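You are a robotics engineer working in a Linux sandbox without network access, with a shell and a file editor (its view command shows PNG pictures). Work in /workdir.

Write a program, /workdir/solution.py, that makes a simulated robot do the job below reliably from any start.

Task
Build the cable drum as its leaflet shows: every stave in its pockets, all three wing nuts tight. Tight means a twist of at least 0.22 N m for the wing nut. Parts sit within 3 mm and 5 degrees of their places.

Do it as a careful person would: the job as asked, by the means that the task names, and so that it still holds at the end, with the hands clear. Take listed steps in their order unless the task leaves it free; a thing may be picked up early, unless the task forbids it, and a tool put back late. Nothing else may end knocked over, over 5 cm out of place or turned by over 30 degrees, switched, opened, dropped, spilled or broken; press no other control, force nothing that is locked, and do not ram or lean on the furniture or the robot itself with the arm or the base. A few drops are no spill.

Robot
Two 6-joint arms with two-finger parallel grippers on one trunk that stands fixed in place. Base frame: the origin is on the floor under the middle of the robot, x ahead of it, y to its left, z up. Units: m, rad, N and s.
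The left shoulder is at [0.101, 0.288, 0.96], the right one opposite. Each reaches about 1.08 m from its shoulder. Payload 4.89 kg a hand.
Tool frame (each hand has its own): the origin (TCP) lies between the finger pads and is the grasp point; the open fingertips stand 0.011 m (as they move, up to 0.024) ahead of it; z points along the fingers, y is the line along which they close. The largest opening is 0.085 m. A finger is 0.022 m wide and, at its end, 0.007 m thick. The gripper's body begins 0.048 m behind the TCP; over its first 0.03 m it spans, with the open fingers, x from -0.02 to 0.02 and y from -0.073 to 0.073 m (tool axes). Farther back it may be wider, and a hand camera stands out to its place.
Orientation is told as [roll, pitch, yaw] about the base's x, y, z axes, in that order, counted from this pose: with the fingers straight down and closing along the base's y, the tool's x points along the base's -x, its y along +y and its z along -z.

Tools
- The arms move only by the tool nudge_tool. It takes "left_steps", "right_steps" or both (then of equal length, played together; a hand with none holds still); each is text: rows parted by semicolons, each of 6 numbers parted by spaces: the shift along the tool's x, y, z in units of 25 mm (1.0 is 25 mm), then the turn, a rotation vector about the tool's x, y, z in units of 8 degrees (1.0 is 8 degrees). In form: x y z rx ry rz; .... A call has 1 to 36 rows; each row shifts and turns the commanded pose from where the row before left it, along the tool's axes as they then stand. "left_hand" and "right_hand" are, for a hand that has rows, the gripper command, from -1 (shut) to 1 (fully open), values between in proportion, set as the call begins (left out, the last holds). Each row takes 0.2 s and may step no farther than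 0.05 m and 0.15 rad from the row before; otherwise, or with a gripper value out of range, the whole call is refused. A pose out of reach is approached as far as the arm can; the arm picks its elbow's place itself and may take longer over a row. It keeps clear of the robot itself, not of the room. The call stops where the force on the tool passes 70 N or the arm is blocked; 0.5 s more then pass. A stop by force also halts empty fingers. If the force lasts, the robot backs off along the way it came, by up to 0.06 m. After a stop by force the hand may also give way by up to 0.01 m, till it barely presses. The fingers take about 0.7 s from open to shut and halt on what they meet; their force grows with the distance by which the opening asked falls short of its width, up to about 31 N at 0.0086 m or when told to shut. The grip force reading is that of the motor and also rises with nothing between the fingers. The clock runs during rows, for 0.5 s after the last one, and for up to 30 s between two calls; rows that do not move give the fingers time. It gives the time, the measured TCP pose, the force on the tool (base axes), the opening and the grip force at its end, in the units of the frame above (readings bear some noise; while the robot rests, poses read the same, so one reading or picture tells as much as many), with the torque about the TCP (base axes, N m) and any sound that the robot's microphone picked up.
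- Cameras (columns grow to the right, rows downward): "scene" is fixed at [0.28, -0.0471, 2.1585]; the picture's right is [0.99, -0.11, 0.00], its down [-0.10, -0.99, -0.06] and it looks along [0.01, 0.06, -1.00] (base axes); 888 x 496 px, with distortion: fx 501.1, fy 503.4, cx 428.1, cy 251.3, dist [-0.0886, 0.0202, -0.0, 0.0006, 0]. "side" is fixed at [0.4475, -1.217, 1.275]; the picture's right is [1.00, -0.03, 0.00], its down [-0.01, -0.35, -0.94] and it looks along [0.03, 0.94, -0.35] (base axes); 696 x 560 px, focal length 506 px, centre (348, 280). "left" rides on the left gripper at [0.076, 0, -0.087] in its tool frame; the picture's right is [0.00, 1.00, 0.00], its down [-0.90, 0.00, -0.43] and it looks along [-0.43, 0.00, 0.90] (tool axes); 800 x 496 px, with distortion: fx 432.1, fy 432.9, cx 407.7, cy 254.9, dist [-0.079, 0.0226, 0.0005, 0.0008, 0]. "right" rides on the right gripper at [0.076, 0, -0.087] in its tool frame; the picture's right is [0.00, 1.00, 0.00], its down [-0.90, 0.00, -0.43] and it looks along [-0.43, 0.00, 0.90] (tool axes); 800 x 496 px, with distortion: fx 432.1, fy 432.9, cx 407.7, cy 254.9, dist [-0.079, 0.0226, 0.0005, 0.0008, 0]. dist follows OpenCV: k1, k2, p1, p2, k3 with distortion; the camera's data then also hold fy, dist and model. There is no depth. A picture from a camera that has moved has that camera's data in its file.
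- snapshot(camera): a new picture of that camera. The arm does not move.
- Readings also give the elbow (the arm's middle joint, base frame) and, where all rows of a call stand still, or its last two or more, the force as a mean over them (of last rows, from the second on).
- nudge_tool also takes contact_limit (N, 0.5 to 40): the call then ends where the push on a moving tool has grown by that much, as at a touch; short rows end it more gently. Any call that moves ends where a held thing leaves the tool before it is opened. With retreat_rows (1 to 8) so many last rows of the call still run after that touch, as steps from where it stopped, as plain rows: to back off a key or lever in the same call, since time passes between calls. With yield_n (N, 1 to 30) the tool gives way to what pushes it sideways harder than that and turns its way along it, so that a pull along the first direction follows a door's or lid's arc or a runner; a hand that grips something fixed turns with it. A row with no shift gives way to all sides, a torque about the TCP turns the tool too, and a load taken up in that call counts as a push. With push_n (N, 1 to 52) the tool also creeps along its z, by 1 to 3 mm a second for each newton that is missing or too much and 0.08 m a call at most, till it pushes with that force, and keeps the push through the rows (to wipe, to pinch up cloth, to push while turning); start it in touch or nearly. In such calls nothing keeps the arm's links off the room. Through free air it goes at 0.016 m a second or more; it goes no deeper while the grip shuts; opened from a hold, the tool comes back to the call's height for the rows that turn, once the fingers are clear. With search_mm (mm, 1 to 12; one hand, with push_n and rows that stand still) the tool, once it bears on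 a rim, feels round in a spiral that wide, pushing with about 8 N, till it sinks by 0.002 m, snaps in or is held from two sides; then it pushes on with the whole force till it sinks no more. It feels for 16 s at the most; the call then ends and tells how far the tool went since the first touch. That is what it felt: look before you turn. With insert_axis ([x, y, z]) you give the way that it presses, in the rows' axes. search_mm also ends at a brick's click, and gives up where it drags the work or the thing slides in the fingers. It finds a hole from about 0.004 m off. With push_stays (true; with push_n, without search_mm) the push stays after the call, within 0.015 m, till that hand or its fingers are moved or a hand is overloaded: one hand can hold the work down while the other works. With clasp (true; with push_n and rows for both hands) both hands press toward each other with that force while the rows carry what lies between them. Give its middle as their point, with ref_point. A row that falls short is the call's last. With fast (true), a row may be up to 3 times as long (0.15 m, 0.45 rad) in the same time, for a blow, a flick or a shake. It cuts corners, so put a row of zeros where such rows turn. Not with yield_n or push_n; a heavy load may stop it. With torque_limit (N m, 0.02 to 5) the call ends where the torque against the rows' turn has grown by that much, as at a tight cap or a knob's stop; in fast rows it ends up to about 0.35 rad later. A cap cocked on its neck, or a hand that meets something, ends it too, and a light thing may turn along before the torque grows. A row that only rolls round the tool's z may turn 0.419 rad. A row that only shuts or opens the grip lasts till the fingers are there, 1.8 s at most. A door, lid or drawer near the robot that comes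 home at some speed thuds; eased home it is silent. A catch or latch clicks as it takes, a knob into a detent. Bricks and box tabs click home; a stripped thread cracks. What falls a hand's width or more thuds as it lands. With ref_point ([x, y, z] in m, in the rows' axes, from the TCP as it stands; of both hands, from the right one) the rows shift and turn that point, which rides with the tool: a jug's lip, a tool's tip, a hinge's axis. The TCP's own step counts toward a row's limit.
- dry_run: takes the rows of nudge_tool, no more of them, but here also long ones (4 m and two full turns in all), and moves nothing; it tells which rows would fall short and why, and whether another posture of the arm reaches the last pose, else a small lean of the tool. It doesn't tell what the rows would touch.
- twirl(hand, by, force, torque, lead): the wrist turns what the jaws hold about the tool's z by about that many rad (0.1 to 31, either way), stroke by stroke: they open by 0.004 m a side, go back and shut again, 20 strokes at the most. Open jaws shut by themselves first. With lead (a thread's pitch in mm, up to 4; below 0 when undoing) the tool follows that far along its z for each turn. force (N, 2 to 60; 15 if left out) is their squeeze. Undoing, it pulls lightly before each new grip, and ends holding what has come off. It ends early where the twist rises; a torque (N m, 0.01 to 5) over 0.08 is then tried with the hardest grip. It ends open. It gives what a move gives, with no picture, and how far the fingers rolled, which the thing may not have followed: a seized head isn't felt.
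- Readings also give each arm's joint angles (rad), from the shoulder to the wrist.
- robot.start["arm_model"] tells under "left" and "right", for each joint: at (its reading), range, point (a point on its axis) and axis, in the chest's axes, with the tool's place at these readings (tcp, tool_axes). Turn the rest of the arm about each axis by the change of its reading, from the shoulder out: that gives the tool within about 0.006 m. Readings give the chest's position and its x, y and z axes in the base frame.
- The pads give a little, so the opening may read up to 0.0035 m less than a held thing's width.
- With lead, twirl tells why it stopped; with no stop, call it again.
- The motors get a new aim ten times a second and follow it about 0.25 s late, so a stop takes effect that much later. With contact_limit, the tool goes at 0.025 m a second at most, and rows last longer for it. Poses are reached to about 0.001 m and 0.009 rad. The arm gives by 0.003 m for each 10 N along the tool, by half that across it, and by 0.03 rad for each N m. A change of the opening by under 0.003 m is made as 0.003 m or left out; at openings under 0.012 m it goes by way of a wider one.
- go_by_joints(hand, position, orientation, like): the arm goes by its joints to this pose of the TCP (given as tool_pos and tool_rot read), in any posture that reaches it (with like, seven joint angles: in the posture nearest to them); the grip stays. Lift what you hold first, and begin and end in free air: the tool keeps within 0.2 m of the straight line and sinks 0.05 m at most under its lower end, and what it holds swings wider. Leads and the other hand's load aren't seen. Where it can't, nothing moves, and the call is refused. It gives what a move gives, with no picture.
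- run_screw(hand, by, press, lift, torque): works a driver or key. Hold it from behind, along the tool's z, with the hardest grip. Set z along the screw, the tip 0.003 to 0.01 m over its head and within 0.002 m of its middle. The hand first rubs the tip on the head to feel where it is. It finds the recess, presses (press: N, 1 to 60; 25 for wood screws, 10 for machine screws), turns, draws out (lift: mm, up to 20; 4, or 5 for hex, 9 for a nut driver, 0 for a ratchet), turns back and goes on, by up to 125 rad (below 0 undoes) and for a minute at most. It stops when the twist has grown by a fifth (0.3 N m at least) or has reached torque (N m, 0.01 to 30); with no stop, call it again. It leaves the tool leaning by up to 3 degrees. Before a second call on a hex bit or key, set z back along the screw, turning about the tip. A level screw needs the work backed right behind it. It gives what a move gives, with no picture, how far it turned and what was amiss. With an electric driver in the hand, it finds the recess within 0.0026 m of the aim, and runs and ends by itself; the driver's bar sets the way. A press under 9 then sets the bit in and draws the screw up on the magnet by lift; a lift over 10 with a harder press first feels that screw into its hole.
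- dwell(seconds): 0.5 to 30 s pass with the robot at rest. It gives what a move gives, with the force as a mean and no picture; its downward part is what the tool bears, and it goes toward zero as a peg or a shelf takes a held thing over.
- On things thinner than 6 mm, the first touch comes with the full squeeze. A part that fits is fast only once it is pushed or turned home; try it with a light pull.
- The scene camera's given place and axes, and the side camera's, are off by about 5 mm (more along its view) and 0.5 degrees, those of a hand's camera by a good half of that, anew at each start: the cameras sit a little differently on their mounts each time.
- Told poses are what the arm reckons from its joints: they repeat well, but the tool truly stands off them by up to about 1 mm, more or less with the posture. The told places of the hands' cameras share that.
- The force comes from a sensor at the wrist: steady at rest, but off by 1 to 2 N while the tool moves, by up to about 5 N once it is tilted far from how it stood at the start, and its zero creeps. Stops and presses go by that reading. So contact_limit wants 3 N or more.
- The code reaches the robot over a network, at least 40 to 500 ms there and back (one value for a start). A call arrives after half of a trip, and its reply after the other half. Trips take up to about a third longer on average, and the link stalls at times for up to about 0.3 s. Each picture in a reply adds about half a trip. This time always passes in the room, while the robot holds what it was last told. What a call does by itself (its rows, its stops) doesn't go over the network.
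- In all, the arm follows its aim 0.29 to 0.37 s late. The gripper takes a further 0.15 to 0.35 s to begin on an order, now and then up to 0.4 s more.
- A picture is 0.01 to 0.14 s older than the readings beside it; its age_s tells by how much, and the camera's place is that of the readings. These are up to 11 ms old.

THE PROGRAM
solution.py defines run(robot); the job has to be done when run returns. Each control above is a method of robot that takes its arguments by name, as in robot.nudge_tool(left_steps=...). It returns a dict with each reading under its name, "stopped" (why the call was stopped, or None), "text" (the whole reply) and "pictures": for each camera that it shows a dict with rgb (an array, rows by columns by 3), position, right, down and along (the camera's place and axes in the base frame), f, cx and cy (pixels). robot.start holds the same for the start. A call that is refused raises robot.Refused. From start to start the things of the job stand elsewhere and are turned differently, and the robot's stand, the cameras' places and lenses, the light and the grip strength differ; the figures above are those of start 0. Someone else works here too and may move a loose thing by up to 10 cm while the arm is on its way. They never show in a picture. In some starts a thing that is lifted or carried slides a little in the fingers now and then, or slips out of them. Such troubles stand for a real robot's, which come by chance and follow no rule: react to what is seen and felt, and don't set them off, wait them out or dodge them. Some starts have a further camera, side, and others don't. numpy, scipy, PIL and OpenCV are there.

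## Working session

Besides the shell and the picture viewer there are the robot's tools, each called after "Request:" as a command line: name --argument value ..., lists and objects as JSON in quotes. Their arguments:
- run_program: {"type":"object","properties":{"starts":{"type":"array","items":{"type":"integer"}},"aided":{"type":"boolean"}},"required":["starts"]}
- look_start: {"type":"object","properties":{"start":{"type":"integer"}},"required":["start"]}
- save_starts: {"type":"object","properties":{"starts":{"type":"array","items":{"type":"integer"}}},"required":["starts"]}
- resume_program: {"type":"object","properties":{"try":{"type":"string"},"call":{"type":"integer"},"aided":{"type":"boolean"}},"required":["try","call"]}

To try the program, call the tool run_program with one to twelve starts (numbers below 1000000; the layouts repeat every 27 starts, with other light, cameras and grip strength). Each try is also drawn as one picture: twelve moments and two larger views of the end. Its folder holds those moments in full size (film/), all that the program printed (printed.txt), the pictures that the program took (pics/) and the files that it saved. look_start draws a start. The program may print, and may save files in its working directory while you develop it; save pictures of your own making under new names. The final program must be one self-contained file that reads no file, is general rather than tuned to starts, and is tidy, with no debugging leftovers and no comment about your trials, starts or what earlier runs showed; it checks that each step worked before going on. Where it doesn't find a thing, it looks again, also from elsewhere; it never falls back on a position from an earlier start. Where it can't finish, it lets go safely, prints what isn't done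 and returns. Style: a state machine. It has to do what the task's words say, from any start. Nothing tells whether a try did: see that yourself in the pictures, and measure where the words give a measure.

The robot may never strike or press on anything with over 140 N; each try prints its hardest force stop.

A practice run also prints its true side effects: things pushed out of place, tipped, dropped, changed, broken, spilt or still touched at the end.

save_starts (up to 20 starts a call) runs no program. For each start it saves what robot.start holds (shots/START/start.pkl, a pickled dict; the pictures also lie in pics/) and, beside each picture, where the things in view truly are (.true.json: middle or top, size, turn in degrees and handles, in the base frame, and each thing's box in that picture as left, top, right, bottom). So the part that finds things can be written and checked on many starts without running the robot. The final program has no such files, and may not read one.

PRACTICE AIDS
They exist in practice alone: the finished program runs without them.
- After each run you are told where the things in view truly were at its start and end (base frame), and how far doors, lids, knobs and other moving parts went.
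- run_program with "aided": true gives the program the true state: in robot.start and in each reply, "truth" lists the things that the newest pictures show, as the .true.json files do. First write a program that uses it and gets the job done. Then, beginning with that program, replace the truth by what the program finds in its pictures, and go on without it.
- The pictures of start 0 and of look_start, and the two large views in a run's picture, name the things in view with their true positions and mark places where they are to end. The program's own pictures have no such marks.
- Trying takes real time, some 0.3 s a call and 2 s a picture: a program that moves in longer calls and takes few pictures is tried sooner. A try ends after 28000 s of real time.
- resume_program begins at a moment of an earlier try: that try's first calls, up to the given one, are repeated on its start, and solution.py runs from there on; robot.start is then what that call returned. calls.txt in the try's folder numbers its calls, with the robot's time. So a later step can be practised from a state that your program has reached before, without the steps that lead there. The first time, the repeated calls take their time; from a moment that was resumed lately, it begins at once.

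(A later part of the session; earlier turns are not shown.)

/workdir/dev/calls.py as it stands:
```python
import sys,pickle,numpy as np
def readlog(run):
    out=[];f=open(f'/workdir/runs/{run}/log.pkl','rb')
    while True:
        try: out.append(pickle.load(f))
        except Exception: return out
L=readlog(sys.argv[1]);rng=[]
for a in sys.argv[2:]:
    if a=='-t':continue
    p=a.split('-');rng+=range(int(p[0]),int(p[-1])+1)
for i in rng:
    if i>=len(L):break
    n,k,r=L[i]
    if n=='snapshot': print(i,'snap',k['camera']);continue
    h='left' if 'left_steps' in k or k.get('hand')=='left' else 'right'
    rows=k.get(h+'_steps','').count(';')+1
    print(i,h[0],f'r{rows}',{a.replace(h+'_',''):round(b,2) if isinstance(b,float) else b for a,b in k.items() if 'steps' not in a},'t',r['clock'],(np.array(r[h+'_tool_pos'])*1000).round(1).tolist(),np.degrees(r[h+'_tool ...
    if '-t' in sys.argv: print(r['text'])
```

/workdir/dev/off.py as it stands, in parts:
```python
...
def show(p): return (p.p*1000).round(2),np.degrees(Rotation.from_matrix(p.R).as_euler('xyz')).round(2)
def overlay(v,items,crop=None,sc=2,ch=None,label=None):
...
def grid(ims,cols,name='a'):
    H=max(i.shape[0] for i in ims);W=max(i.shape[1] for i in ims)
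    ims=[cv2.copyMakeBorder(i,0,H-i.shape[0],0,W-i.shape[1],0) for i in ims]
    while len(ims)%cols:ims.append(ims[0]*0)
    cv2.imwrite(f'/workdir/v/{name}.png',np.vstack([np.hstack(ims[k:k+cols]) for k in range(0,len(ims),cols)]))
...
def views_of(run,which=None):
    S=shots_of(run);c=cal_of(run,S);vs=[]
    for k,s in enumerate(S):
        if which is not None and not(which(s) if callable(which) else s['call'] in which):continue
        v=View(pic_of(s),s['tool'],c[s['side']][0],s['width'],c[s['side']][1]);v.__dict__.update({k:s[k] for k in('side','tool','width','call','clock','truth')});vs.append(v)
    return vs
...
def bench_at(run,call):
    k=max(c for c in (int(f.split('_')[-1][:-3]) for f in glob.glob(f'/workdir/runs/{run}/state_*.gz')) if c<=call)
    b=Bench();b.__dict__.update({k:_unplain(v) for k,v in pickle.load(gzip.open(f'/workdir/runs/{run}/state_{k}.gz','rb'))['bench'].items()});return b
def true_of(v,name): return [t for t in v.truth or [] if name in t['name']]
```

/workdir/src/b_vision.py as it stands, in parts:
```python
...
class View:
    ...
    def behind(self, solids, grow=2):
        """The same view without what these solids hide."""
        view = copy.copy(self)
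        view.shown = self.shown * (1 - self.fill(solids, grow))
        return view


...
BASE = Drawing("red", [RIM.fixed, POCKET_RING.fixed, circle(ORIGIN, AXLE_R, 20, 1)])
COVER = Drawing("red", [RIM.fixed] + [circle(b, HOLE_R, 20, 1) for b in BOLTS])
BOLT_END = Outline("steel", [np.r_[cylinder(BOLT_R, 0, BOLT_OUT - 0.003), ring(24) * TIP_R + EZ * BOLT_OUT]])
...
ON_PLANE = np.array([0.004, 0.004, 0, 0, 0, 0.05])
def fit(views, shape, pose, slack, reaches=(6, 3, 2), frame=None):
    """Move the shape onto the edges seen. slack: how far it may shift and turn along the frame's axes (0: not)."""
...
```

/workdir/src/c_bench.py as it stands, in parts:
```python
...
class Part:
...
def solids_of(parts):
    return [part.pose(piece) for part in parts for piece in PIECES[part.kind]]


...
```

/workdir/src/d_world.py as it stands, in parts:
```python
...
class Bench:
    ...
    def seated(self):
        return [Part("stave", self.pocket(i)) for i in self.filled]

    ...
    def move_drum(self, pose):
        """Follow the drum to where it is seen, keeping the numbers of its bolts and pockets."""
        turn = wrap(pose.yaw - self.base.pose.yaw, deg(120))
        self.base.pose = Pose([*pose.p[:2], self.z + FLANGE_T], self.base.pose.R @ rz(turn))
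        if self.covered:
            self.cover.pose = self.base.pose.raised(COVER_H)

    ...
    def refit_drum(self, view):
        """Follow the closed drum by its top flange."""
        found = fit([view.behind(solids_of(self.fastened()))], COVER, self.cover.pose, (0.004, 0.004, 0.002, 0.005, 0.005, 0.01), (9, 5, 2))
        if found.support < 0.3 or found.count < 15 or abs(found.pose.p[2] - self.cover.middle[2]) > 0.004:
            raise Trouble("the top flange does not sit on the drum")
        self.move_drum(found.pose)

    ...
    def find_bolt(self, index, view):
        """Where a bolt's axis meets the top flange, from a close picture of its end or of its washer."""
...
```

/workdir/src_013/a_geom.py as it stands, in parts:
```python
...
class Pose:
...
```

```bash
cd /workdir && cat dev/harness.py dev/cfg.py dev/build.py dev/x_drops.py dev/fake.py dev/off.py /tmp/up.py; ls runs | tail -50; du -sh runs; df -h /workdir | tail -1
```

```text
# ======== development harness
import pickle as _pk, os as _os, time as _time, json as _json, sys as _sys, traceback as _tb
np.set_printoptions(precision=4, suppress=True, linewidth=200)
def show(p): return (p.p*1000).round(1),np.degrees(Rotation.from_matrix(p.R).as_euler('xyz')).round(1)
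class Logged:
    def __init__(s, robot):
        s._r=robot; s.start=robot.start; s.n=0; s.last=robot.start; s.Refused=robot.Refused; s.pics=0
        s.f=open('log.pkl','wb'); _pk.dump(('start',{},{k:v for k,v in robot.start.items() if k!='pictures'}),s.f); s.f.flush()
    def __getattr__(s, name):
        def f(**k):
            r=getattr(s._r,name)(**k); s.n+=1
            q=dict(r); q['pictures']={c:{a:b for a,b in p.items() if a!='rgb'} for c,p in (r.get('pictures') or {}).items()}
            _pk.dump((name,k,q),s.f); s.f.flush(); s.last=r
            return r
        return f
def tell(a,tag=''):
    r=a.readings;h=a.side
    print(tag,(a.pose.p*1000).round(1),r[h+'_tool_rot'],'F',r[h+'_contact_force'],'T',r[h+'_wrist_torque'],'w',r[h+'_width'],r[h+'_finger_force'],'t',r['clock'],str(r['stopped'])[:60])
_DBG=None
def dbg(*a): print(*a,file=_DBG or _sys.stdout,flush=True)
def _plain(x):
    if isinstance(x,Pose): return ('#pose',x.p,x.R)
    if isinstance(x,Part): return ('#part',x.kind,_plain(x.pose))
    if isinstance(x,list): return [_plain(v) for v in x]
    return x
def _unplain(x):
    if isinstance(x,tuple) and x[0]=='#pose': return Pose(x[1],x[2])
    if isinstance(x,tuple) and x[0]=='#part': return Part(x[1],_unplain(x[2]))
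    if isinstance(x,list): return [_unplain(v) for v in x]
    return x
def save_job(job,state,name):
    import gzip
    d=dict(state=state.name,bench={k:_plain(v) for k,v in job.bench.__dict__.items()},arms={h:(_plain(a.mount),a.balance) for h,a in job.arms.items()},
           readings={k:v for k,v in job.arms['left'].readings.items() if k!='pictures'},job={k:v for k,v in job.__dict__.items() if isinstance(v,(int,bool))})
    _pk.dump(d,gzip.open(name,'wb',1))
def load_job(job,name):
    import gzip
    d=_pk.load(gzip.open(name,'rb'))
    job.bench.__dict__.update({k:_unplain(v) for k,v in d['bench'].items()});job.__dict__.update(d['job'])
    for h,(m,b) in d['arms'].items(): job.arms[h].mount,job.arms[h].balance=_unplain(m),b
    job.arms['left'].readings.update(d['readings'])
    return State[d['state']]
def _wrap(owner,name,after):
    f=getattr(owner,name) if owner else globals()[name]
    def g(*a,**k):
        r=f(*a,**k);after(r,*a,**k);return r
    if owner: setattr(owner,name,g)
    else: globals()[name]=g
def instrument(robot):
    n=lambda:f'[{robot.n}]'
    _wrap(None,'track',lambda r,views,shape,pose,*a,**k:dbg('    ',n(),'track',_sys._getframe(2).f_code.co_name,'d',((r.pose.p-pose.p)*1000).round(1),'ang %.1f'%np.degrees(r.pose.angle_to(pose)),'sup %.2f'%r.support,r.count))
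    _wrap(Arm,'check_load',lambda r,a,v:dbg('    ',n(),'held',*show(a.load.held)))
    _wrap(Arm,'feel',lambda r,a,g,*x:dbg('    ',n(),'feel',r,'off',((a.pose.p-g.p)*1000).round(1),'F',a.reading('contact_force'),'w',a.reading('width'),'load',(a.carried.p*1000).round(1) if a.load else ''))
    _wrap(Arm,'turn',lambda r,a,ang,op=None,**k:dbg('    ',n(),'turn %.2f'%ang,r,'roll %.2f twist %.2f'%(a.roll,a.twist),'F',a.reading('contact_force'),'w',a.reading('width'),(a.pose.p*1000).round(1)) if ang>0 else None)
    _wrap(Bench,'move_drum',lambda r,b,p:dbg('    ',n(),'drum',*show(b.base.pose)))
    _wrap(Bench,'refit',lambda r,b,p,v:dbg('    ',n(),'refit',p.kind,'moved',((r.p-p.pose.p)*1000).round(1),'to',*show(r)))
    _wrap(Bench,'find_nut',lambda r,b,i,v:dbg('    ',n(),'nut on bolt',((r.p-b.on_bolt(i,WASHER_T).p)*1000).round(1),show(r)[1]))
    _wrap(Bench,'find_bolt',lambda r,b,i,v:dbg('    ',n(),'tip',((r.p-b.on_bolt(i).p)*1000).round(1)))
    _wrap(Bench,'update',lambda r,b,v:dbg('    ',n(),'z %.1f'%(b.z*1000),*[f"\n        {p.kind} {show(Pose(p.middle,p.pose.R))}" for p in b.parts() if p.kind!='stave' or not p.upright],'\n        staves',len(b.spare('stave')),b.filled))
def run(robot):
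    global _DBG
    _DBG=open('debug.txt','w')
    robot=Logged(robot);instrument(robot)
    job,state=Job(robot),State.SURVEY
    if robot.start.get('clock',1)>0.5: state=load_job(job,'/workdir/runs/'+RESUME[min(RESUME,key=lambda t:abs(t-robot.start['clock']))])
    t0=_time.time()
    while state is not State.END and not STOP(job,state):
        if state in(State.CHOOSE,State.SURVEY): save_job(job,state,f'state_{robot.n}.gz')
        else:
            t=job.transfer
            dbg(f'[{robot.n}]',state.name,'t',job.arms['left'].readings['clock'],'real %d'%(_time.time()-t0),*((t.side,t.part.kind,show(t.part.pose)[0],'grasp',*show(t.grasp.tool),*(('goal',*show(t.goal)) if t.goal else ())) if t and state.name in('STAGE','SET_STAVE','SET_COVER','SET_WASHER','START_NUT') else ()))
        k=job.troubles
        import io,contextlib
        o=io.StringIO()
        try:
            with contextlib.redirect_stdout(o): state=job.step(state)
        except Exception:
            dbg(_tb.format_exc());print(_tb.format_exc()[-900:]);break
        if o.getvalue(): dbg('!!',f'[{robot.n}]',o.getvalue().strip());print(f'[{robot.n}]',o.getvalue().strip()[:200])
    print('t',job.arms['left'].readings['clock'],'real %d'%(_time.time()-t0))
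RESUME={}
def STOP(job,state): return job.troubles>5
import sys,glob
s=''.join(open(f).read() for f in sorted(glob.glob('/workdir/src/*.py')))
if len(sys.argv)>1:
    s+=open('/workdir/dev/harness.py').read()
    for f in sys.argv[1:]: s+='\n'+open(f).read()
open('/workdir/solution.py','w').write(s)
compile(s,'solution.py','exec');print(len(s.splitlines()),'lines')
RESUME={}
def STOP(job,state): return job.troubles>3 or job.done
_choose=Job.choose
def _toss(job,arm,target,rng):
    d=unit((target-arm.pose.p)*LEVEL)
    h=job.bench.height_for(arm.pose.p[2]-Part(arm.load.part.kind,arm.carried).corners[:,2].min())
    R=arm.pose.R if arm.pose.lean<0.3 else DOWN
    job.travel(arm,drawn_in(arm.side,Pose([*(target-d*0.075)[:2],h],R)))
    w=arm.load.width;arm.load=None
    arm.play([drawn_in(arm.side,p) for p in arm.line(arm.pose,arm.pose.moved(d*0.16),0.04)],min(OPEN,w+0.03))
    dbg('toss',f'[{job.robot.n}]',target)
def choose(job):
    b=job.bench
    if not hasattr(job,'rng'): job.rng=np.random.default_rng(int(job.robot.start['left_tool_pos'][0]*1e4));job.k=int(job.rng.integers(2,7))
    if len(b.filled)<job.k: return _choose(job)
    rng=job.rng
    places=[b.rack.middle,b.cover.middle,b.base.middle,b.rack.middle]
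    rng.shuffle(places)
    for kind,place in zip(('washer','nut','washer','nut'),places):
        try:
            t=plan_pick(b,b.spare(kind),job.arms) or next((t for t in (plan_staging(b,p) for p in b.spare(kind)) if t),None)
            if not t: continue
            target=place+rng.uniform(-0.06,0.06,3)*LEVEL
            if distance_from(t.side,target)>0.86: target=b.base.middle+rng.uniform(-0.08,0.08,3)*LEVEL
            _toss(job,job.take(t),target,rng)
        except Trouble as e:
            dbg('x',e)
            for a in job.arms.values(): a.load=None
    for _ in range(2):
        try:
            t=plan_pick(b,b.spare('stave'),job.arms)
            f=rng.uniform(0.15,1.0);target=t.part.middle*(1-f)+b.pocket(int(rng.integers(9))).p*f
            _toss(job,job.take(t),target,rng)
        except Trouble as e:
            dbg('x',e)
            for a in job.arms.values(): a.load=None
    save_job(job,State.SURVEY,f'state_{job.robot.n}.gz');dbg('pics from',job.robot.n)
    for vantages in ROUNDS:
        for side in vantages:
            arm=job.use(side)
            for x,y,z,yaw,tilt in vantages[side]:
                job.travel(arm,drawn_in(side,Pose((x,y,z),facing(deg(yaw),deg(tilt)))),OPEN);arm.shoot()
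    job.done=True
    return State.END
Job.choose=choose
exec(open('/workdir/dev/off.py').read())
import gzip,traceback
_h=open('/workdir/dev/harness.py').read();exec(_h[_h.index('def _plain'):_h.index('def save_job')])
def surveyed(s,fresh=False):
    f=f'/workdir/runs/009_start{s}/bench.gz';b=Bench()
    if fresh or not os.path.exists(f):
        b.update(views_of(f'009_start{s}'));pickle.dump({k:_plain(v) for k,v in b.__dict__.items()},gzip.open(f,'wb',1))
    b.__dict__.update({k:_unplain(v) for k,v in pickle.load(gzip.open(f,'rb')).items()});b.z_felt=True
    return b
class Fake:
    class Refused(Exception):pass
    def __init__(s):
        s.start={};s.t=0;s.P={};s.job=None;s.warn={};s.state=None
        for h in MIRROR:s.set(h,Pose(MIRROR[h]@(0.53,-0.4,1.05),DOWN));s.start[h+'_width']=OPEN;s.start[h+'_wrist_torque']=np.zeros(3)
    def set(s,h,p):
        s.P[h]=p;s.start[h+'_tool_pos']=p.p;s.start[h+'_tool_rot']=Rotation.from_matrix(p.R@DOWN).as_euler('xyz')
    def nudge_tool(s,**k):
        h='left' if 'left_steps' in k else 'right';p=s.P[h];rows=np.array([[float(x) for x in r.split()] for r in k[h+'_steps'].split(';')])
        if h+'_hand' in k:
            w=(k[h+'_hand']+1)/2*OPEN;s.start[h+'_width']=w if w>0 else (s.job.transfer.grasp.width if s.state.name in('STAGE','SET_STAVE','SET_COVER','SET_WASHER','START_NUT') else 0.038 if s.state.name=='TIGHTEN_NUT' else 0.008);s.t+=0.7
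        T=s.terrain
        for r in rows:
            d,a=r[:3]*0.025,r[3:]*deg(8)
            assert np.linalg.norm(d)<=0.05 and (np.linalg.norm(a)<=0.15 or np.abs(r[:5]).max()<1e-9 and abs(a[2])<0.419),r
            p=p@Pose(d,rot(a));q=posture(h,p)
            if q.stretch>0.814 or abs(q.roll)>3.0 or not 0.4<q.bend<2.75 or not -1.3<q.pitch<1.0: s.warn[s.job.steps,s.state.name,'reach']=np.round(q[:4],3)
            if T and not T.clears(h,p.raised(0.004),s.start[h+'_width'],0.0015): s.warn[s.job.steps,s.state.name,'hit']=p.p.round(3)
        s.t+=0.2*len(rows)+0.8;s.set(h,p);s.start['stopped']=None;s.start['clock']=s.t
        return s.start
Arm.look=lambda a:None
Arm.check_load=lambda a,v:None
def _feel(a,goal,force,step=0.003):
    if step==0.005: a.play(a.line(a.pose,goal,step));return False
    if step==0.002:
        a.n=getattr(a,'n',0)+1;goal=goal.raised(0.006 if a.n%2 else 0.0035)
    else: goal=goal.raised(0.0055 if force!=5 or a.load and a.pose.p[2]>0.85 else 0.003)
    a.play(a.line(a.pose,goal,step));return True
Arm.feel=_feel
Bench.refit=lambda b,p,v:p.pose
Bench.refit_base=lambda b,*a:None
Bench.refit_bolts=Bench.refit_drum=lambda b,*a:None
Bench.find_bolt=lambda b,i,v:b.on_bolt(i)
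View.behind_=View.behind
class NoView:
    def behind(s,*a):return s
Arm.look=lambda a:NoView()
def _tn(j): j.bench.tight|=j.bench.nutted;j.robot.t+=80;return State.CHOOSE
Job.tighten_nut=_tn
_bg=best_guess
def best_guess(views,shape,guesses,*a): return guesses[len(guesses)//2] if isinstance(views[0],NoView) else _bg(views,shape,guesses,*a)
def play(b,verbose=True):
    r=Fake();j=Job(r);r.job=j;j.bench=b;state=State.CHOOSE;out=[];t0=time.time()
    while state is not State.END:
        r.state=state;t=j.transfer
        r.terrain=None if state in(State.CHOOSE,) else Terrain(b,b.base if state is State.MOVE_BASE else t.part if t else None)
        if state is State.RECOVER: out.append('FAIL');break
        if state is State.STAGE:
            pl=t.goal@t.part.pose.inv()@t.grasp.tool
            out.append(f"{t.side[0]}:{t.part.kind}({t.part.middle[0]*1000:.0f},{t.part.middle[1]*1000:.0f})t{np.degrees(np.arcsin(-t.grasp.tool.R[2,0])):.0f}>({t.goal.p[0]*1000:.0f},{t.goal.p[1]*1000:.0f})t{np.degrees(np.arcsin(-pl.R[2,0])):.0f}{'U' if t.goal.lean<0.3 else 'L'}")
        elif state is State.MOVE_BASE: out.append('BASE>%s'%(building_site(b)[:2]*1000).round())
        elif state in(State.SET_COVER,State.SET_WASHER,State.START_NUT): out.append(t.side[0]+':'+state.name.split('_')[1])
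        state=j.step(state)
    print(' '.join(out),'t %.0f real %.0f'%(r.t,time.time()-t0),r.warn or '')
if __name__=='__main__':
    for s in map(int,sys.argv[1:]):
        b=surveyed(s);print('== start',s,'z',round(b.z,4),'rack',*show(b.rack.pose),[len(b.spare(k)) for k in('stave','washer','nut')],'table',PLAN.xy[b.table].min(0),PLAN.xy[b.table].max(0))
        try: play(b)
        except Exception: traceback.print_exc()
import pickle,glob,json,time,sys,os
for _f in sorted(glob.glob('/workdir/src/*.py')): exec(compile(open(_f).read(),_f,'exec'))
np.set_printoptions(precision=4,suppress=True,linewidth=200)
def toolpose(l,h): return Pose(l[h+'_tool_pos'],Rotation.from_euler('xyz',l[h+'_tool_rot']).as_matrix()@DOWN)
_M={}
def startinfo(s,h):
    if (s,h) not in _M:
        d=pickle.load(open(f'/workdir/shots/{s}/start.pkl','rb'));_M[s,h]=find_mount([d['pictures'][h]]),find_balance([d['pictures'][h]])
    return _M[s,h]
def old(f,h,s=0):
    d=pickle.load(open('/workdir/runs/'+f+'.pkl','rb'));m,c=startinfo(s,h);v=View(d['pic'],toolpose(d['last'],h),m,d['last'][h+'_width'],c);v.width=d['last'][h+'_width'];return v
def show(p): return (p.p*1000).round(2),np.degrees(Rotation.from_matrix(p.R).as_euler('xyz')).round(2)
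def overlay(v,items,crop=None,sc=2,ch=None,label=None):
    im=np.clip(v.rgb,0,255).astype(np.uint8)[:,:,::-1].copy();im=(255*(im/255.)**0.75).astype(np.uint8)
    if ch: x=v.images[ch];im=np.dstack([np.clip(x*255 if ch.startswith('is_') else x*2.5+100,0,255).astype(np.uint8)]*3)
    im[v.shown==0,2]=np.minimum(im[v.shown==0,2].astype(int)+25,255)
    im=cv2.resize(im,None,fx=sc,fy=sc,interpolation=cv2.INTER_CUBIC if sc>=1 else cv2.INTER_AREA)
    for shape,pose in items:
        e=shape.edges(v,pose)
        if len(e):
          for q in v.project(pose(e[:,0])): cv2.circle(im,tuple(np.round(((q+.5)*sc-.5)*8).astype(int)),8,(255,0,255),-1,shift=3)
    if crop is not None: x0,y0,x1,y1=[max(0,int(c*sc)) for c in crop];im=im[y0:y1,x0:x1].copy()
    if label is not None: cv2.putText(im,str(label),(3,14),0,0.5,(0,255,255),1)
    return im
def grid(ims,cols,name='a'):
    H=max(i.shape[0] for i in ims);W=max(i.shape[1] for i in ims)
    ims=[cv2.copyMakeBorder(i,0,H-i.shape[0],0,W-i.shape[1],0) for i in ims]
    while len(ims)%cols:ims.append(ims[0]*0)
    cv2.imwrite(f'/workdir/v/{name}.png',np.vstack([np.hstack(ims[k:k+cols]) for k in range(0,len(ims),cols)]))
def readlog(run):
    out=[];f=open(f'/workdir/runs/{run}/log.pkl','rb')
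    while True:
        try: out.append(pickle.load(f))
        except Exception: return out
def shots_of(run):
    log=readlog(run);rd=dict(log[0][2]);files=sorted(glob.glob(f'/workdir/runs/{run}/pics/*.png'),key=lambda f:int(os.path.basename(f).split('_')[0]))
    files=[f for f in files if not os.path.basename(f).startswith('000')];out=[]
    for i,(n,a,r) in enumerate(log[1:]):
        if n=='snapshot':
            if len(out)>=len(files):break
            h=a['camera'];out.append(dict(side=h,pic=dict(r['pictures'][h]),file=files[len(out)],tool=toolpose(rd,h),width=rd[h+'_width'],call=i+1,clock=rd['clock'],truth=r.get('truth')))
        elif n!='note': rd.update(r)
    return out
def pic_of(s): s['pic']['rgb']=cv2.imread(s['file'])[:,:,::-1];return s['pic']
def cal_of(run,S):
    f=f'/workdir/runs/{run}/cal.pkl'
    if os.path.exists(f): return {h:(Pose(*m),b) for h,(m,b) in pickle.load(open(f,'rb')).items()}
    c={}
    for h in('left','right'):
        ps=[pic_of(s) for s in [s for s in S if s['side']==h and s['width']>0.084][:3]]
        c[h]=(find_mount(ps),find_balance(ps)) if ps else startinfo(int(run.split('start')[1]),h)
    pickle.dump({h:((m.p,m.R),b) for h,(m,b) in c.items()},open(f,'wb'));return c
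def views_of(run,which=None):
    S=shots_of(run);c=cal_of(run,S);vs=[]
    for k,s in enumerate(S):
        if which is not None and not(which(s) if callable(which) else s['call'] in which):continue
        v=View(pic_of(s),s['tool'],c[s['side']][0],s['width'],c[s['side']][1]);v.__dict__.update({k:s[k] for k in('side','tool','width','call','clock','truth')});vs.append(v)
    return vs
def truth_of(s):
    T={}
    for f in glob.glob(f'/workdir/shots/{s%27}/pics/*.true.json'):
        d=json.load(open(f));d=d if isinstance(d,list) else d.get('things',d)
        for t in d: T[t['name'],tuple(t['centre'])]=t
    return list(T.values())
import gzip
_h=open('/workdir/dev/harness.py').read();exec(_h[_h.index('def _plain'):_h.index('def save_job')])
def bench_at(run,call):
    k=max(c for c in (int(f.split('_')[-1][:-3]) for f in glob.glob(f'/workdir/runs/{run}/state_*.gz')) if c<=call)
    b=Bench();b.__dict__.update({k:_unplain(v) for k,v in pickle.load(gzip.open(f'/workdir/runs/{run}/state_{k}.gz','rb'))['bench'].items()});return b
def true_of(v,name): return [t for t in v.truth or [] if name in t['name']]
exec(open('/tmp/sv.py').read())
import traceback
NAMES={'stave':'drum stave','washer':'thick washer','nut':'wing nut','cover':'bushed drum flange','base':'bolted drum flange'}
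def judge(b,V,tag,t0):
    T={}
    for v in V:
        for t in v.truth or []: T[t['name'],tuple(np.round(t['centre'],2))]=t
    T=[t for t in T.values() if t['centre'][2]>0.7];out=[];used=set()
    for p in b.parts():
        if p.kind=='rack':continue
        c=[t for t in T if t['name']==NAMES[p.kind]]
        m=p.middle+p.pose.R[:,2]*{'base':0.051}.get(p.kind,0)
        if not c: out.append(f'{p.kind}?');continue
        t=min(c,key=lambda t:np.linalg.norm(t['centre']-m));e=(m-t['centre'])*1000;tilt=np.degrees(np.arccos(np.clip(p.pose.R[2,2],-1,1)))
        dt=abs(tilt-t['tilt']) if p.kind=='nut' else abs(min(tilt,180-tilt)-min(t['tilt'],180-t['tilt']))
        dy=np.degrees(wrap(p.pose.yaw-deg(t['yaw']+90),deg(120))) if p.kind in('base','cover') else np.degrees(wrap(p.pose.yaw-deg(t['yaw']),np.pi)) if p.kind=='nut' else 0
        if np.linalg.norm(e)<15: used.add(id(t))
        if np.linalg.norm(e)>3.2 or dt>(12 if p.kind=='nut' else 4) or abs(dy)>(6 if p.kind=='nut' else 1.6): out.append(f"{p.kind} at {(m*1000).round()} err {e.round(1)} tilt {tilt:.0f}/{t['tilt']} yaw {dy:.0f}")
    out+=[f"MISSED {t['name']} {t['centre']} {t['tilt']}" for t in T if id(t) not in used and t['name'] in NAMES.values()]
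    print(tag,'%.0fs'%(time.time()-t0),'filled',len(b.filled),'cov',b.covered,[len(b.spare(k)) for k in('stave','washer','nut')],*['\n     '+o for o in out],flush=True)
def surveys(run):
    """(first call, last call) of each survey of a run"""
    S=shots_of(run);out=[]
    for k in range(len(S)-6):
        if [s['side'][0] for s in S[k:k+7]]==list('rrrllll') and all(s['width']>0.084 and s['tool'].p[2]>1.04 for s in S[k:k+7]):
            if k and S[k-1]['side']=='right' and S[k-1]['tool'].p[2]>1.04 and S[k-1]['width']>0.084: out.append([s['call'] for s in S[k-1:k+7]])
            else: out.append([s['call'] for s in S[k:k+7]])
    return out
def test(run,calls,first):
    V=views_of(run,calls);b=Bench() if first else bench_at(run,calls[0])
    if not first: b.cover_home=b.cover.pose
    t0=time.time()
    try: b.update(V);judge(b,V,f'{run}[{calls[0]}]',t0)
    except Trouble as e: print(run,calls[0],'TROUBLE',e)
    except Exception: print(run,calls[0]);traceback.print_exc()
    return b,V
if __name__=='__main__':
    for a in sys.argv[1:]:
        run,_,which=a.partition(':');S=surveys(run)
        for k,calls in enumerate(S):
            if which=='' or which=='later' and k or which.lstrip('-').isdigit() and k==int(which)%len(S): test(run,calls,k==0)
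003_start0
004_start0
005_start0
005_start17
006_start0
007_start0
008_start0
009_start1
009_start10
009_start11
009_start12
009_start2
009_start3
009_start4
009_start5
009_start6
009_start7
009_start8
009_start9
010_start1
010_start2
010_start6
010_start9
011_start2
012_start10
012_start11
012_start12
012_start3
012_start4
012_start5
012_start7
012_start8
013_start13
013_start14
013_start15
013_start16
013_start17
013_start18
013_start19
013_start20
013_truth.pkl
holds.pkl
1.2G	runs
/dev/vda        252G  2.9G   79G   4% /
```

View /workdir/start0/pics/000_scene.png

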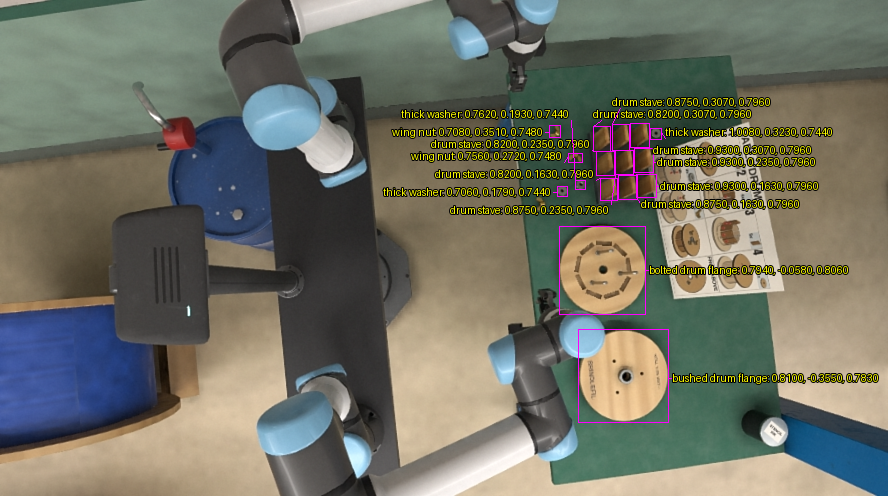

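```bash
cd /workdir && grep -n "START_NUT\|TIGHTEN" runs/012_start11/debug.txt | head -20; awk '/START_NUT/{f=1} f' runs/012_start11/debug.txt | cut -c1-190 | head -60; ls runs/012_start11/state_* | tr '\n' ' '
```

```text
215:[355] START_NUT t 626.2 real 1057 left nut [647.8 330.3 738.6] grasp [647.8 330.3 766.5] [180.   0. 180.]
225:[373] TIGHTEN_NUT t 665.5 real 1146
251:[418] START_NUT t 777.2 real 1349 left nut [678.5 426.1 738.6] grasp [678.5 426.1 766.5] [ 180.     0.  -157.5]
263:!! [435] START_NUT: the nut jams on the bolt
281:[461] START_NUT t 849.7 real 1490 left nut [677.6 425.4 738.6] grasp [677.6 425.4 766.5] [-180.    0. -151.]
291:[480] TIGHTEN_NUT t 893.5 real 1580
316:[528] START_NUT t 1011.6 real 1850 left nut [763.8 523.7 738.6] grasp [763.8 523.7 766.5] [180.   0.  -0.]
326:[546] TIGHTEN_NUT t 1050.4 real 1936
[355] START_NUT t 626.2 real 1057 left nut [647.8 330.3 738.6] grasp [647.8 330.3 766.5] [180.   0. 180.]
     [357] track refit d [-0.5 -0.1  0. ] ang 0.2 sup 0.99 68
     [357] refit nut moved [-0.5 -0.1  0. ] to [647.3 330.2 738.6] [ 0.   0.  90.2]
     [358] feel False off [ 0.8  0.4 -0.1] F [-0.9, 0.6, -0.4] w 0.0504 load 
     [363] track check_load d [-0.   0.2 -0. ] ang 0.6 sup 0.97 73
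     [363] held [-0.3 -0.2 27.7] [179.7  -0.1  89.4]
     [363] track find_bolt d [-0.7  0.9  0. ] ang 0.0 sup 0.58 37
     [363] tip [-0.9 -0.2  0. ]
     [366] feel True off [0.  0.1 6. ] F [-1.0, -0.4, 0.6] w 0.0374 load [813.8  40.6 870.6]
     [369] feel True off [-0.2  0.6  3.1] F [-0.9, -0.1, 0.6] w 0.0374 load [815.8  43.9 867.7]
[373] TIGHTEN_NUT t 665.5 real 1146
     [374] track find_nut d [0.1 0.  0.2] ang 0.0 sup 0.99 67
     [374] nut on bolt [-1.5 -0.3  5.3] [ 0.   0.  93.1]
     [376] feel False off [ 0.1 -0.2  0.3] F [-0.7, 0.8, 0.1] w 0.0472 load 
     [377] turn 3.15 False roll 2.79 twist 0.02 F [3.6, 0.6, -0.4] w 0.0374 [816.4  43.3 895.5]
     [379] turn 3.15 False roll 2.80 twist 0.01 F [3.6, 1.3, -0.5] w 0.0374 [816.6  43.4 895.5]
     [382] turn 3.14 False roll 2.81 twist 0.01 F [5.6, 0.1, -0.6] w 0.0382 [817.1  43.5 895.6]
     [385] turn 3.13 False roll 2.79 twist 0.03 F [2.7, 1.2, -0.5] w 0.0382 [816.9  43.4 895.5]
     [388] turn 3.15 False roll 2.80 twist 0.02 F [-0.4, -0.2, -0.7] w 0.0382 [816.2  43.1 895.3]
     [391] turn 3.14 False roll 2.80 twist 0.01 F [7.2, -0.9, -0.5] w 0.0382 [817.   43.4 895.1]
     [393] turn 3.14 False roll 2.80 twist 0.01 F [6.9, -0.3, -0.3] w 0.0382 [816.9  43.3 895.3]
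     [395] turn 3.14 False roll 2.80 twist 0.02 F [6.5, -0.1, -0.3] w 0.0382 [816.9  43.5 895. ]
     [397] turn 3.14 False roll 2.80 twist 0.04 F [6.7, -0.1, -0.2] w 0.0382 [816.7  43.3 894.9]
     [399] turn 3.15 False roll 2.80 twist 0.05 F [3.5, 1.0, 0.1] w 0.0382 [816.5  43.5 894.9]
     [401] turn 3.14 True roll 1.27 twist -0.24 F [0.0, 0.9, -0.6] w 0.0382 [816.   44.4 895.3]
     [402] turn 0.15 False roll 1.39 twist 0.33 F [-0.2, -0.3, -0.7] w 0.0382 [816.2  44.4 895.3]
     [405] track find_nut d [-0. -0. -0.] ang 0.3 sup 0.96 65
     [405] nut on bolt [-1.  -1.  -1.6] [  0.    0.  171.9]
[405] STAGE t 749.5 real 1310 left nut [668.5 421.4 746.6] grasp [690.6 432.4 763.1] [-180.   -50.  -153.6] goal [678.  426.  738.6] [  0.    0.  112.5]
     [407] track refit d [-0.6  0.2  0. ] ang 1.1 sup 0.87 66
     [407] refit nut moved [-1.6 -1.8  0. ] to [666.9 419.6 746.6] [ 90.    0.  115.3]
     [408] feel False off [-0.  -0.8  0.1] F [-2.0, 1.7, 1.8] w 0.0482 load 
     [413] track check_load d [-0.  -0.  -0.1] ang 1.3 sup 0.50 42
     [413] track check_load d [-2.1 -0.9  0.4] ang 3.0 sup 0.69 58
     [413] held [ 2.8 -0.  31.1] [-137.    -0.    90.2]
     [415] feel True off [ 0.5 -0.   3.3] F [0.9, -1.7, 0.3] w 0.0382 load [678.5 426.1 739. ]
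[418] START_NUT t 777.2 real 1349 left nut [678.5 426.1 738.6] grasp [678.5 426.1 766.5] [ 180.     0.  -157.5]
     [420] track refit d [-0.3  0.2  0. ] ang 0.4 sup 0.99 67
     [420] refit nut moved [-1.3 -0.8  0. ] to [677.2 425.3 738.6] [  0.    0.  112.1]
     [421] feel False off [ 0.7 -0.4  0. ] F [-0.8, 0.1, 0.3] w 0.0504 load 
     [426] track check_load d [-1.1  0.2  0. ] ang 4.4 sup 0.44 33
     [426] track check_load d [-0.2 -1.   0.7] ang 4.1 sup 0.53 39
     [426] held [-1.5  0.6 27.9] [179.1   0.2  94.3]
     [426] track find_bolt d [-0.7  0.3  0. ] ang 0.0 sup 0.58 39
     [426] tip [-0.2  0.4  0. ]
     [428] feel True off [0.5 0.3 5.6] F [0.0, 0.0, 0.3] w 0.0371 load [731.3  65.3 870.2]
     [431] feel True off [-0.1  0.8  4. ] F [-0.5, 1.3, -1.0] w 0.0371 load [732.7  68.7 868.6]
     [434] feel True off [0.  0.2 3.7] F [-0.1, 0.3, 0.2] w 0.0371 load [732.6  69.  868.3]
!! [435] START_NUT: the nut jams on the bolt
[435] RECOVER t 808.5 real 1415
     [438] track check_load d [-0.2  0.8  0.1] ang 1.5 sup 0.59 45
     [438] track check_load d [ 0.1  0.9 -1.2] ang 2.9 sup 0.68 50
     [438] held [-1.7  1.4 27.8] [179.6   0.3  95.7]
     [440] feel True off [ 0.8 -0.   2.9] F [0.2, 0.4, 0.3] w 0.0371 load [678.1 425.4 738.6]
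     [461] drum [767.4  31.1 753.6] [ 0.  0. 12.]
     [461] z 738.6 
        base (array([767.4,  31.1, 753.6]), array([ 0.,  0., 12.])) 
        cover (array([767.4,  31.1, 852.6]), array([ 0.,  0., 12.])) 
        rack (array([876. , 334.9, 738.6]), array([ 0.,  0., 90.])) 
        washer (array([816.6,  41.6, 856.6]), array([ 0.,  0., 12.])) 
runs/012_start11/state_0.gz runs/012_start11/state_120.gz runs/012_start11/state_131.gz runs/012_start11/state_145.gz runs/012_start11/state_157.gz runs/012_start11/state_171.gz runs/012_start11/state_185.gz runs/012_start11/state_19.gz runs/012_start11/state_257.gz runs/012_start11/state_27.gz runs/012_start11/state_272.gz runs/012_start11/state_290.gz runs/012_start11/state_305.gz runs/012_start11/state_331.gz runs/012_start11/state_343.gz runs/012_start11/state_355.gz runs/012_start11/state_373.gz runs/012_start11/state_405.gz runs/012_start11/state_418.gz runs/012_start11/state_43.gz runs/012_start11/state_443.gz runs/012_start11/state_461.gz runs/012_start11/state_480.gz runs/012_start11/state_515.gz runs/012_start11/state_528.gz runs/012_start11/state_546.gz runs/012_start11/state_575.gz runs/012_start11/state_58.gz runs/012_start11/state_72.gz runs/012_start11/state_79.gz runs/012_start11/state_97.gz 
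```

```bash
cd /workdir && for s in 3 4 5 7 8 10 12; do echo "== $s"; grep '!!' runs/012_start$s/debug.txt | cut -c1-170; done; cat /tmp/sv.py
```

```text
== 3
!! [186] SET_COVER: the top flange does not sit on the drum
!! [203] SURVEY: a flange is not in sight
!! [343] STAGE: the nut is not where it was
!! [363] SURVEY: a flange is not in sight
!! [381] STAGE: the nut is not where it was
!! [401] SURVEY: a flange is not in sight
== 4
!! [108] SET_STAVE: the stave does not go into its place
!! [218] SET_STAVE: the stave does not go into its place
!! [223] RECOVER: something is in the way of the stave
!! [228] RECOVER: something is in the way of the stave
!! [233] RECOVER: something is in the way of the stave
!! [365] SET_COVER: the cover has slipped
== 5
!! [163] SET_STAVE: the stave does not go into its place
!! [168] RECOVER: something is in the way of the stave
!! [173] RECOVER: something is in the way of the stave
!! [279] SET_WASHER: the washer has slipped
!! [300] SET_WASHER: the washer has slipped
!! [320] SURVEY: a flange is not in sight
== 7
!! [60] SET_STAVE: the base flange is not where it was
!! [96] SET_STAVE: the base flange is not where it was
!! [129] SET_STAVE: the base flange is not where it was
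!! [165] SET_STAVE: the base flange is not where it was
!! [171] RECOVER: something is in the way of the stave
!! [203] SET_STAVE: the base flange is not where it was
== 8
!! [34] STAGE: the nut is not where it was
!! [300] SET_WASHER: the bolt is not where it was
!! [408] START_NUT: the nut jams on the bolt
!! [434] SURVEY: a flange is not in sight
!! [505] TIGHTEN_NUT: no nut is seen on the bolt
!! [523] SURVEY: a flange is not in sight
== 10
!! [27] MOVE_BASE: the base flange is not where it was
!! [252] STAGE: the fingers missed the nut
!! [344] TIGHTEN_NUT: the fingers slipped off the wings
!! [364] SURVEY: a flange is not in sight
!! [382] TIGHTEN_NUT: no nut is seen on the bolt
!! [400] SURVEY: a flange is not in sight
== 12
!! [108] SET_STAVE: the stave does not go into its place
!! [238] SET_STAVE: the stave does not go into its place
!! [344] SET_STAVE: the stave does not go into its place
!! [349] RECOVER: something is in the way of the stave
!! [354] RECOVER: something is in the way of the stave
!! [359] RECOVER: something is in the way of the stave
exec(open('/workdir/dev/off.py').read())
import re
def final_views(s,which=None):
    run=f'013_start{s}';c=int(re.search(r'pics from (\d+)',open(f'/workdir/runs/{run}/debug.txt').read())[1])
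    S=[x['call'] for x in shots_of(run) if x['call']>c]
    return views_of(run,[S[i] for i in which] if which is not None else S),bench_at(run,c)
```

```bash
cd /workdir && show(){ grep -n -B$3 "^!! \[$2\]" runs/012_start$1/debug.txt | cut -c1-170; echo; }; show 7 60 5; show 7 96 4; show 10 27 4; show 8 300 6; show 3 186 10; show 3 343 3;  show 10 252 5; show 8 408 8; python3 dev/calls.py 012_start10 19-28 | cut -c1-200
```

```text
47-     [55] track refit d [0.1 0.2 0. ] ang 0.3 sup 0.75 60
48-     [55] refit stave moved [ 1.1 -0.8  0. ] to [820.  305.5 795.1] [ 0.  0. 90.]
49-     [56] feel False off [-0.6  0.  -0.1] F [-0.3, -0.1, -0.4] w 0.0304 load 
50-     [60] track check_load d [ 1.4  0.1 -0.3] ang 0.4 sup 0.73 41
51-     [60] held [ 1.4  0.  50.2] [179.9   0.4  -0. ]
52:!! [60] SET_STAVE: the base flange is not where it was

71-     [88] refit stave moved [ 1.7 -1.3  0. ] to [820.3 304.5 795.1] [ 0.  0. 90.]
72-     [89] feel False off [-0.5  0.6  0.5] F [0.9, -0.1, 0.1] w 0.0299 load 
73-     [96] track check_load d [-1.1 -0.1 -2.1] ang 0.5 sup 0.89 49
74-     [96] held [-1.3 -0.  51.6] [-179.9    0.5 -180. ]
75:!! [96] SET_STAVE: the base flange is not where it was

25-        staves 9 set()
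26-[19] MOVE_BASE t 36.3 real 68
27-     [21] drum [785.4 -46.8 754. ] [ 0.  0. 72.]
28-     [22] feel False off [ 0.4 -0.3  0.2] F [0.2, 0.2, 0.1] w 0.0337 load 
29:!! [27] MOVE_BASE: the base flange is not where it was

186-     [293] refit washer moved [-0.2 -0.   0. ] to [878.  400.  739.6] [ 0.   0.  22.5]
187-     [294] feel False off [0.7 0.2 0.1] F [-0.1, -0.7, 0.6] w 0.0396 load 
188-     [300] track check_load d [-0.3 -0.9  0.1] ang 0.1 sup 0.58 29
189-     [300] track check_load d [0.1 0.5 0.2] ang 6.1 sup 0.56 29
190-     [300] held [-0.3 -0.  25.5] [179.9   0.1 -52.5]
191-     [300] track find_bolt d [-0.1  0.6  0. ] ang 0.0 sup 0.33 10
192:!! [300] SET_WASHER: the bolt is not where it was

117-     [166] feel True off [-0.  -0.1  6.7] F [-0.3, 0.4, 2.2] w 0.0121 load [689.7 -64.  797.3]
118-[168] SET_COVER t 318.7 real 529 right cover [ 809.4 -353.9  781.7] grasp [ 809.4 -353.9  807.3] [180.   0. 180.]
119-     [171] drum [745.7 -11.5 754.5] [ 0.   0.  42.1]
120-     [173] track refit d [0.4 0.9 0. ] ang 0.1 sup 0.98 111
121-     [173] refit cover moved [ 0.4 -0.1  0. ] to [ 809.8 -353.9  781.7] [0.  0.  0.2]
122-     [174] feel False off [0.8 0.  0.9] F [0.3, 0.5, 0.0] w 0.0601 load 
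123-     [179] track check_load d [0.4 0.3 0.2] ang 0.1 sup 0.99 73
124-     [179] held [-0.8  0.  25.3] [-179.9    0.1  179.8]
125-     [182] feel True off [0.3 0.3 5.3] F [-0.4, 0.9, -1.6] w 0.04 load [746.  -11.2 852.8]
126-     [184] drum [745.7 -11.5 754.5] [ 0.   0.  42.1]
127:!! [186] SET_COVER: the top flange does not sit on the drum

216-     [338] feel True off [0.3 0.2 2.9] F [0.0, 0.1, 1.1] w 0.0185 load [750.7 260.7 747.5]
217-[341] STAGE t 676.2 real 1163 left nut [750.7 260.7 747.5] grasp [738.3 244.1 766.3] [-180.    30.  -126.8] goal [744.  252.  739.5] [ 0.   0.  67.5]
218-     [343] track refit d [-0.4 -0.6  0. ] ang 0.5 sup 0.42 33
219:!! [343] STAGE: the nut is not where it was

173-     [245] feel True off [-0.8  0.3  3.1] F [0.3, 0.0, -0.1] w 0.0381 load [643.1 250.7 747.1]
174-[248] STAGE t 505.5 real 853 left nut [643.1 250.7 747. ] grasp [639.5 230.3 765.7] [-180.    30.   -99.8] goal [642. 240. 739.] [ 0.   0.  67.5]
175-     [250] track refit d [ 0.2 -1.1  0. ] ang 2.9 sup 0.46 37
176-     [250] refit nut moved [ 2.2 -0.1  0. ] to [645.2 250.5 747. ] [ 90.    0.  -12.7]
177-     [251] feel False off [ 0.2 -0.6  0.3] F [0.1, 1.5, -0.5] w 0.0503 load 
178:!! [252] STAGE: the fingers missed the nut

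251-     [394] refit nut moved [-0.3 -1.7  0. ] to [674.7 250.5 739.6] [   0.     0.  -111.3]
252-     [395] feel False off [ 0.3 -0.1  0.5] F [-0.1, -0.7, 0.9] w 0.0484 load 
253-     [399] track check_load d [-0.1  0.3 -0.1] ang 0.8 sup 0.99 70
254-     [399] held [-0.2 -0.2 28.6] [-179.4    0.1  -90.5]
255-     [399] track find_bolt d [-0.6  0.4  0. ] ang 0.0 sup 0.58 37
256-     [399] tip [-1.3  0.7  0. ]
257-     [403] feel True off [0.7 0.1 6. ] F [0.1, -0.4, 1.7] w 0.0376 load [720.9  39.  871.6]
258-     [407] feel True off [-0.4  0.1  3. ] F [0.3, -0.6, 1.6] w 0.0376 load [717.1  36.6 868.6]
259:!! [408] START_NUT: the nut jams on the bolt

19 l r3 {} t 36.3 [662.1, 78.1, 808.6] [0.1, 0.1, 0.0] F [-0.1, 0.1, -0.5] T [-0.05, -0.01, -0.01] w 0.0201 0.1  
20 l r11 {'hand': -0.2} t 43.5 [800.7, 2.0, 921.5] [-0.1, 0.0, 29.8] F [-0.3, 0.2, -0.2] T [-0.03, -0.04, 0.02] w 0.0337 0.0  
21 snap left
22 l r16 {'contact_limit': 6} t 47.8 [801.4, 0.7, 851.2] [-0.1, -0.1, 29.8] F [0.2, 0.2, 0.1] T [-0.03, 0.04, 0.01] w 0.0337 0.0  
23 l r1 {'hand': -1.0} t 49.2 [801.4, 0.6, 851.3] [-0.1, -0.1, 30.3] F [0.3, -0.1, 0.1] T [-0.03, 0.02, 0.01] w 0.008 30.1  
24 l r5 {} t 52.0 [752.1, 46.5, 851.1] [0.3, 0.2, 29.8] F [0.4, -0.2, -1.2] T [-0.03, 0.01, 0.03] w 0.0077 29.8  
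25 l r1 {'hand': -0.2} t 54.5 [752.2, 46.3, 851.6] [0.3, 0.2, 29.8] F [0.2, -0.1, -0.9] T [0.0, 0.04, -0.01] w 0.034 0.1  
26 l r4 {} t 56.1 [751.4, 46.8, 941.1] [0.2, 0.1, 29.8] F [0.5, -0.2, -0.4] T [0.06, 0.09, 0.0] w 0.034 0.1  
27 snap left
28 l r14 {} t 60.3 [480.2, 419.8, 1060.2] [0.0, 0.1, 0.0] F [0.1, -0.2, -0.6] T [0.04, 0.02, 0.0] w 0.034 0.1  
```

```bash
cd /workdir && cat > /tmp/cl.py <<'E'
exec(open('/workdir/dev/off.py').read())
ims=[]
for run,c in (('012_start7',60),('012_start7',96),('012_start10',27),('012_start3',186),('012_start8',300),('012_start3',343)):
    v,=views_of(run,[c]);b=bench_at(run,c)
    T=true_of(v,'bolted')
    print(run,c,show(b.base.pose),[(t['centre'],t['yaw']) for t in T])
    items=[]
    if run.endswith('7'):
        hid=[Part('stave',v.tool@Pose((0,0,0.05)))]
        vs=[v.behind(solids_of([b.base])[1:]+solids_of(b.seated()+hid))]
        f=fit(vs,BASE,b.base.pose,ON_PLANE,(9,5,2));print(show(f.pose),f.support,f.count);items=[(BASE,b.base.pose)];v=vs[0]
    if c==186:
        b.covered=True;b.move_drum(b.base.pose)
        try:b.refit_drum(v);print('ok',show(b.cover.pose))
        except Trouble as e:print(e)
        items=[(COVER,b.cover.pose)]
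    if c==300:
        i=min(set(range(3))-b.washered)
        try:p=b.find_bolt(i,v);print('ok',show(p));items=[(BOLT_END,p)]
        except Trouble as e:print(e)
    ims.append(overlay(v,items,sc=0.75,label=f'{run} {c}'))
grid(ims,3)
E
python3 /tmp/cl.py
```

```text
012_start7 60 (array([751.92,  -2.38, 754.14]), array([ 0.  ,  0.  , 15.94])) [([0.752, -0.003, 0.806], -74.0)]
(array([750.87,  -2.85, 754.14]), array([ 0.,  0., 16.])) 0.9877049180327869 241
012_start7 96 (array([751.75,  -1.95, 754.14]), array([ 0.  ,  0.  , 15.85])) [([0.752, -0.003, 0.806], -74.0)]
(array([750.67,  -2.97, 754.14]), array([ 0.  ,  0.  , 15.91])) 1.0 243
012_start10 27 (array([753. ,  -4.1, 754. ]), array([ 0.  ,  0.  , 90.09])) [([0.754, -0.003, 0.806], 121.0)]
012_start3 186 (array([745.75, -11.51, 754.54]), array([ 0.  ,  0.  , 42.06])) [([0.746, -0.012, 0.806], 72.0)]
ok (array([745.78, -11.87, 853.54]), array([ 0.  ,  0.  , 41.88]))
012_start8 300 (array([754.92,   0.63, 754.62]), array([ 0.  ,  0.  , 16.49])) [([0.755, 0.001, 0.806], -74.0)]
ok (array([742.9 , -48.27, 853.62]), array([ 0.  ,  0.  , 16.49]))
012_start3 343 (array([744.25, -13.08, 754.54]), array([ 0.,  0., 42.])) [([0.747, -0.012, 0.806], 72.0)]
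```

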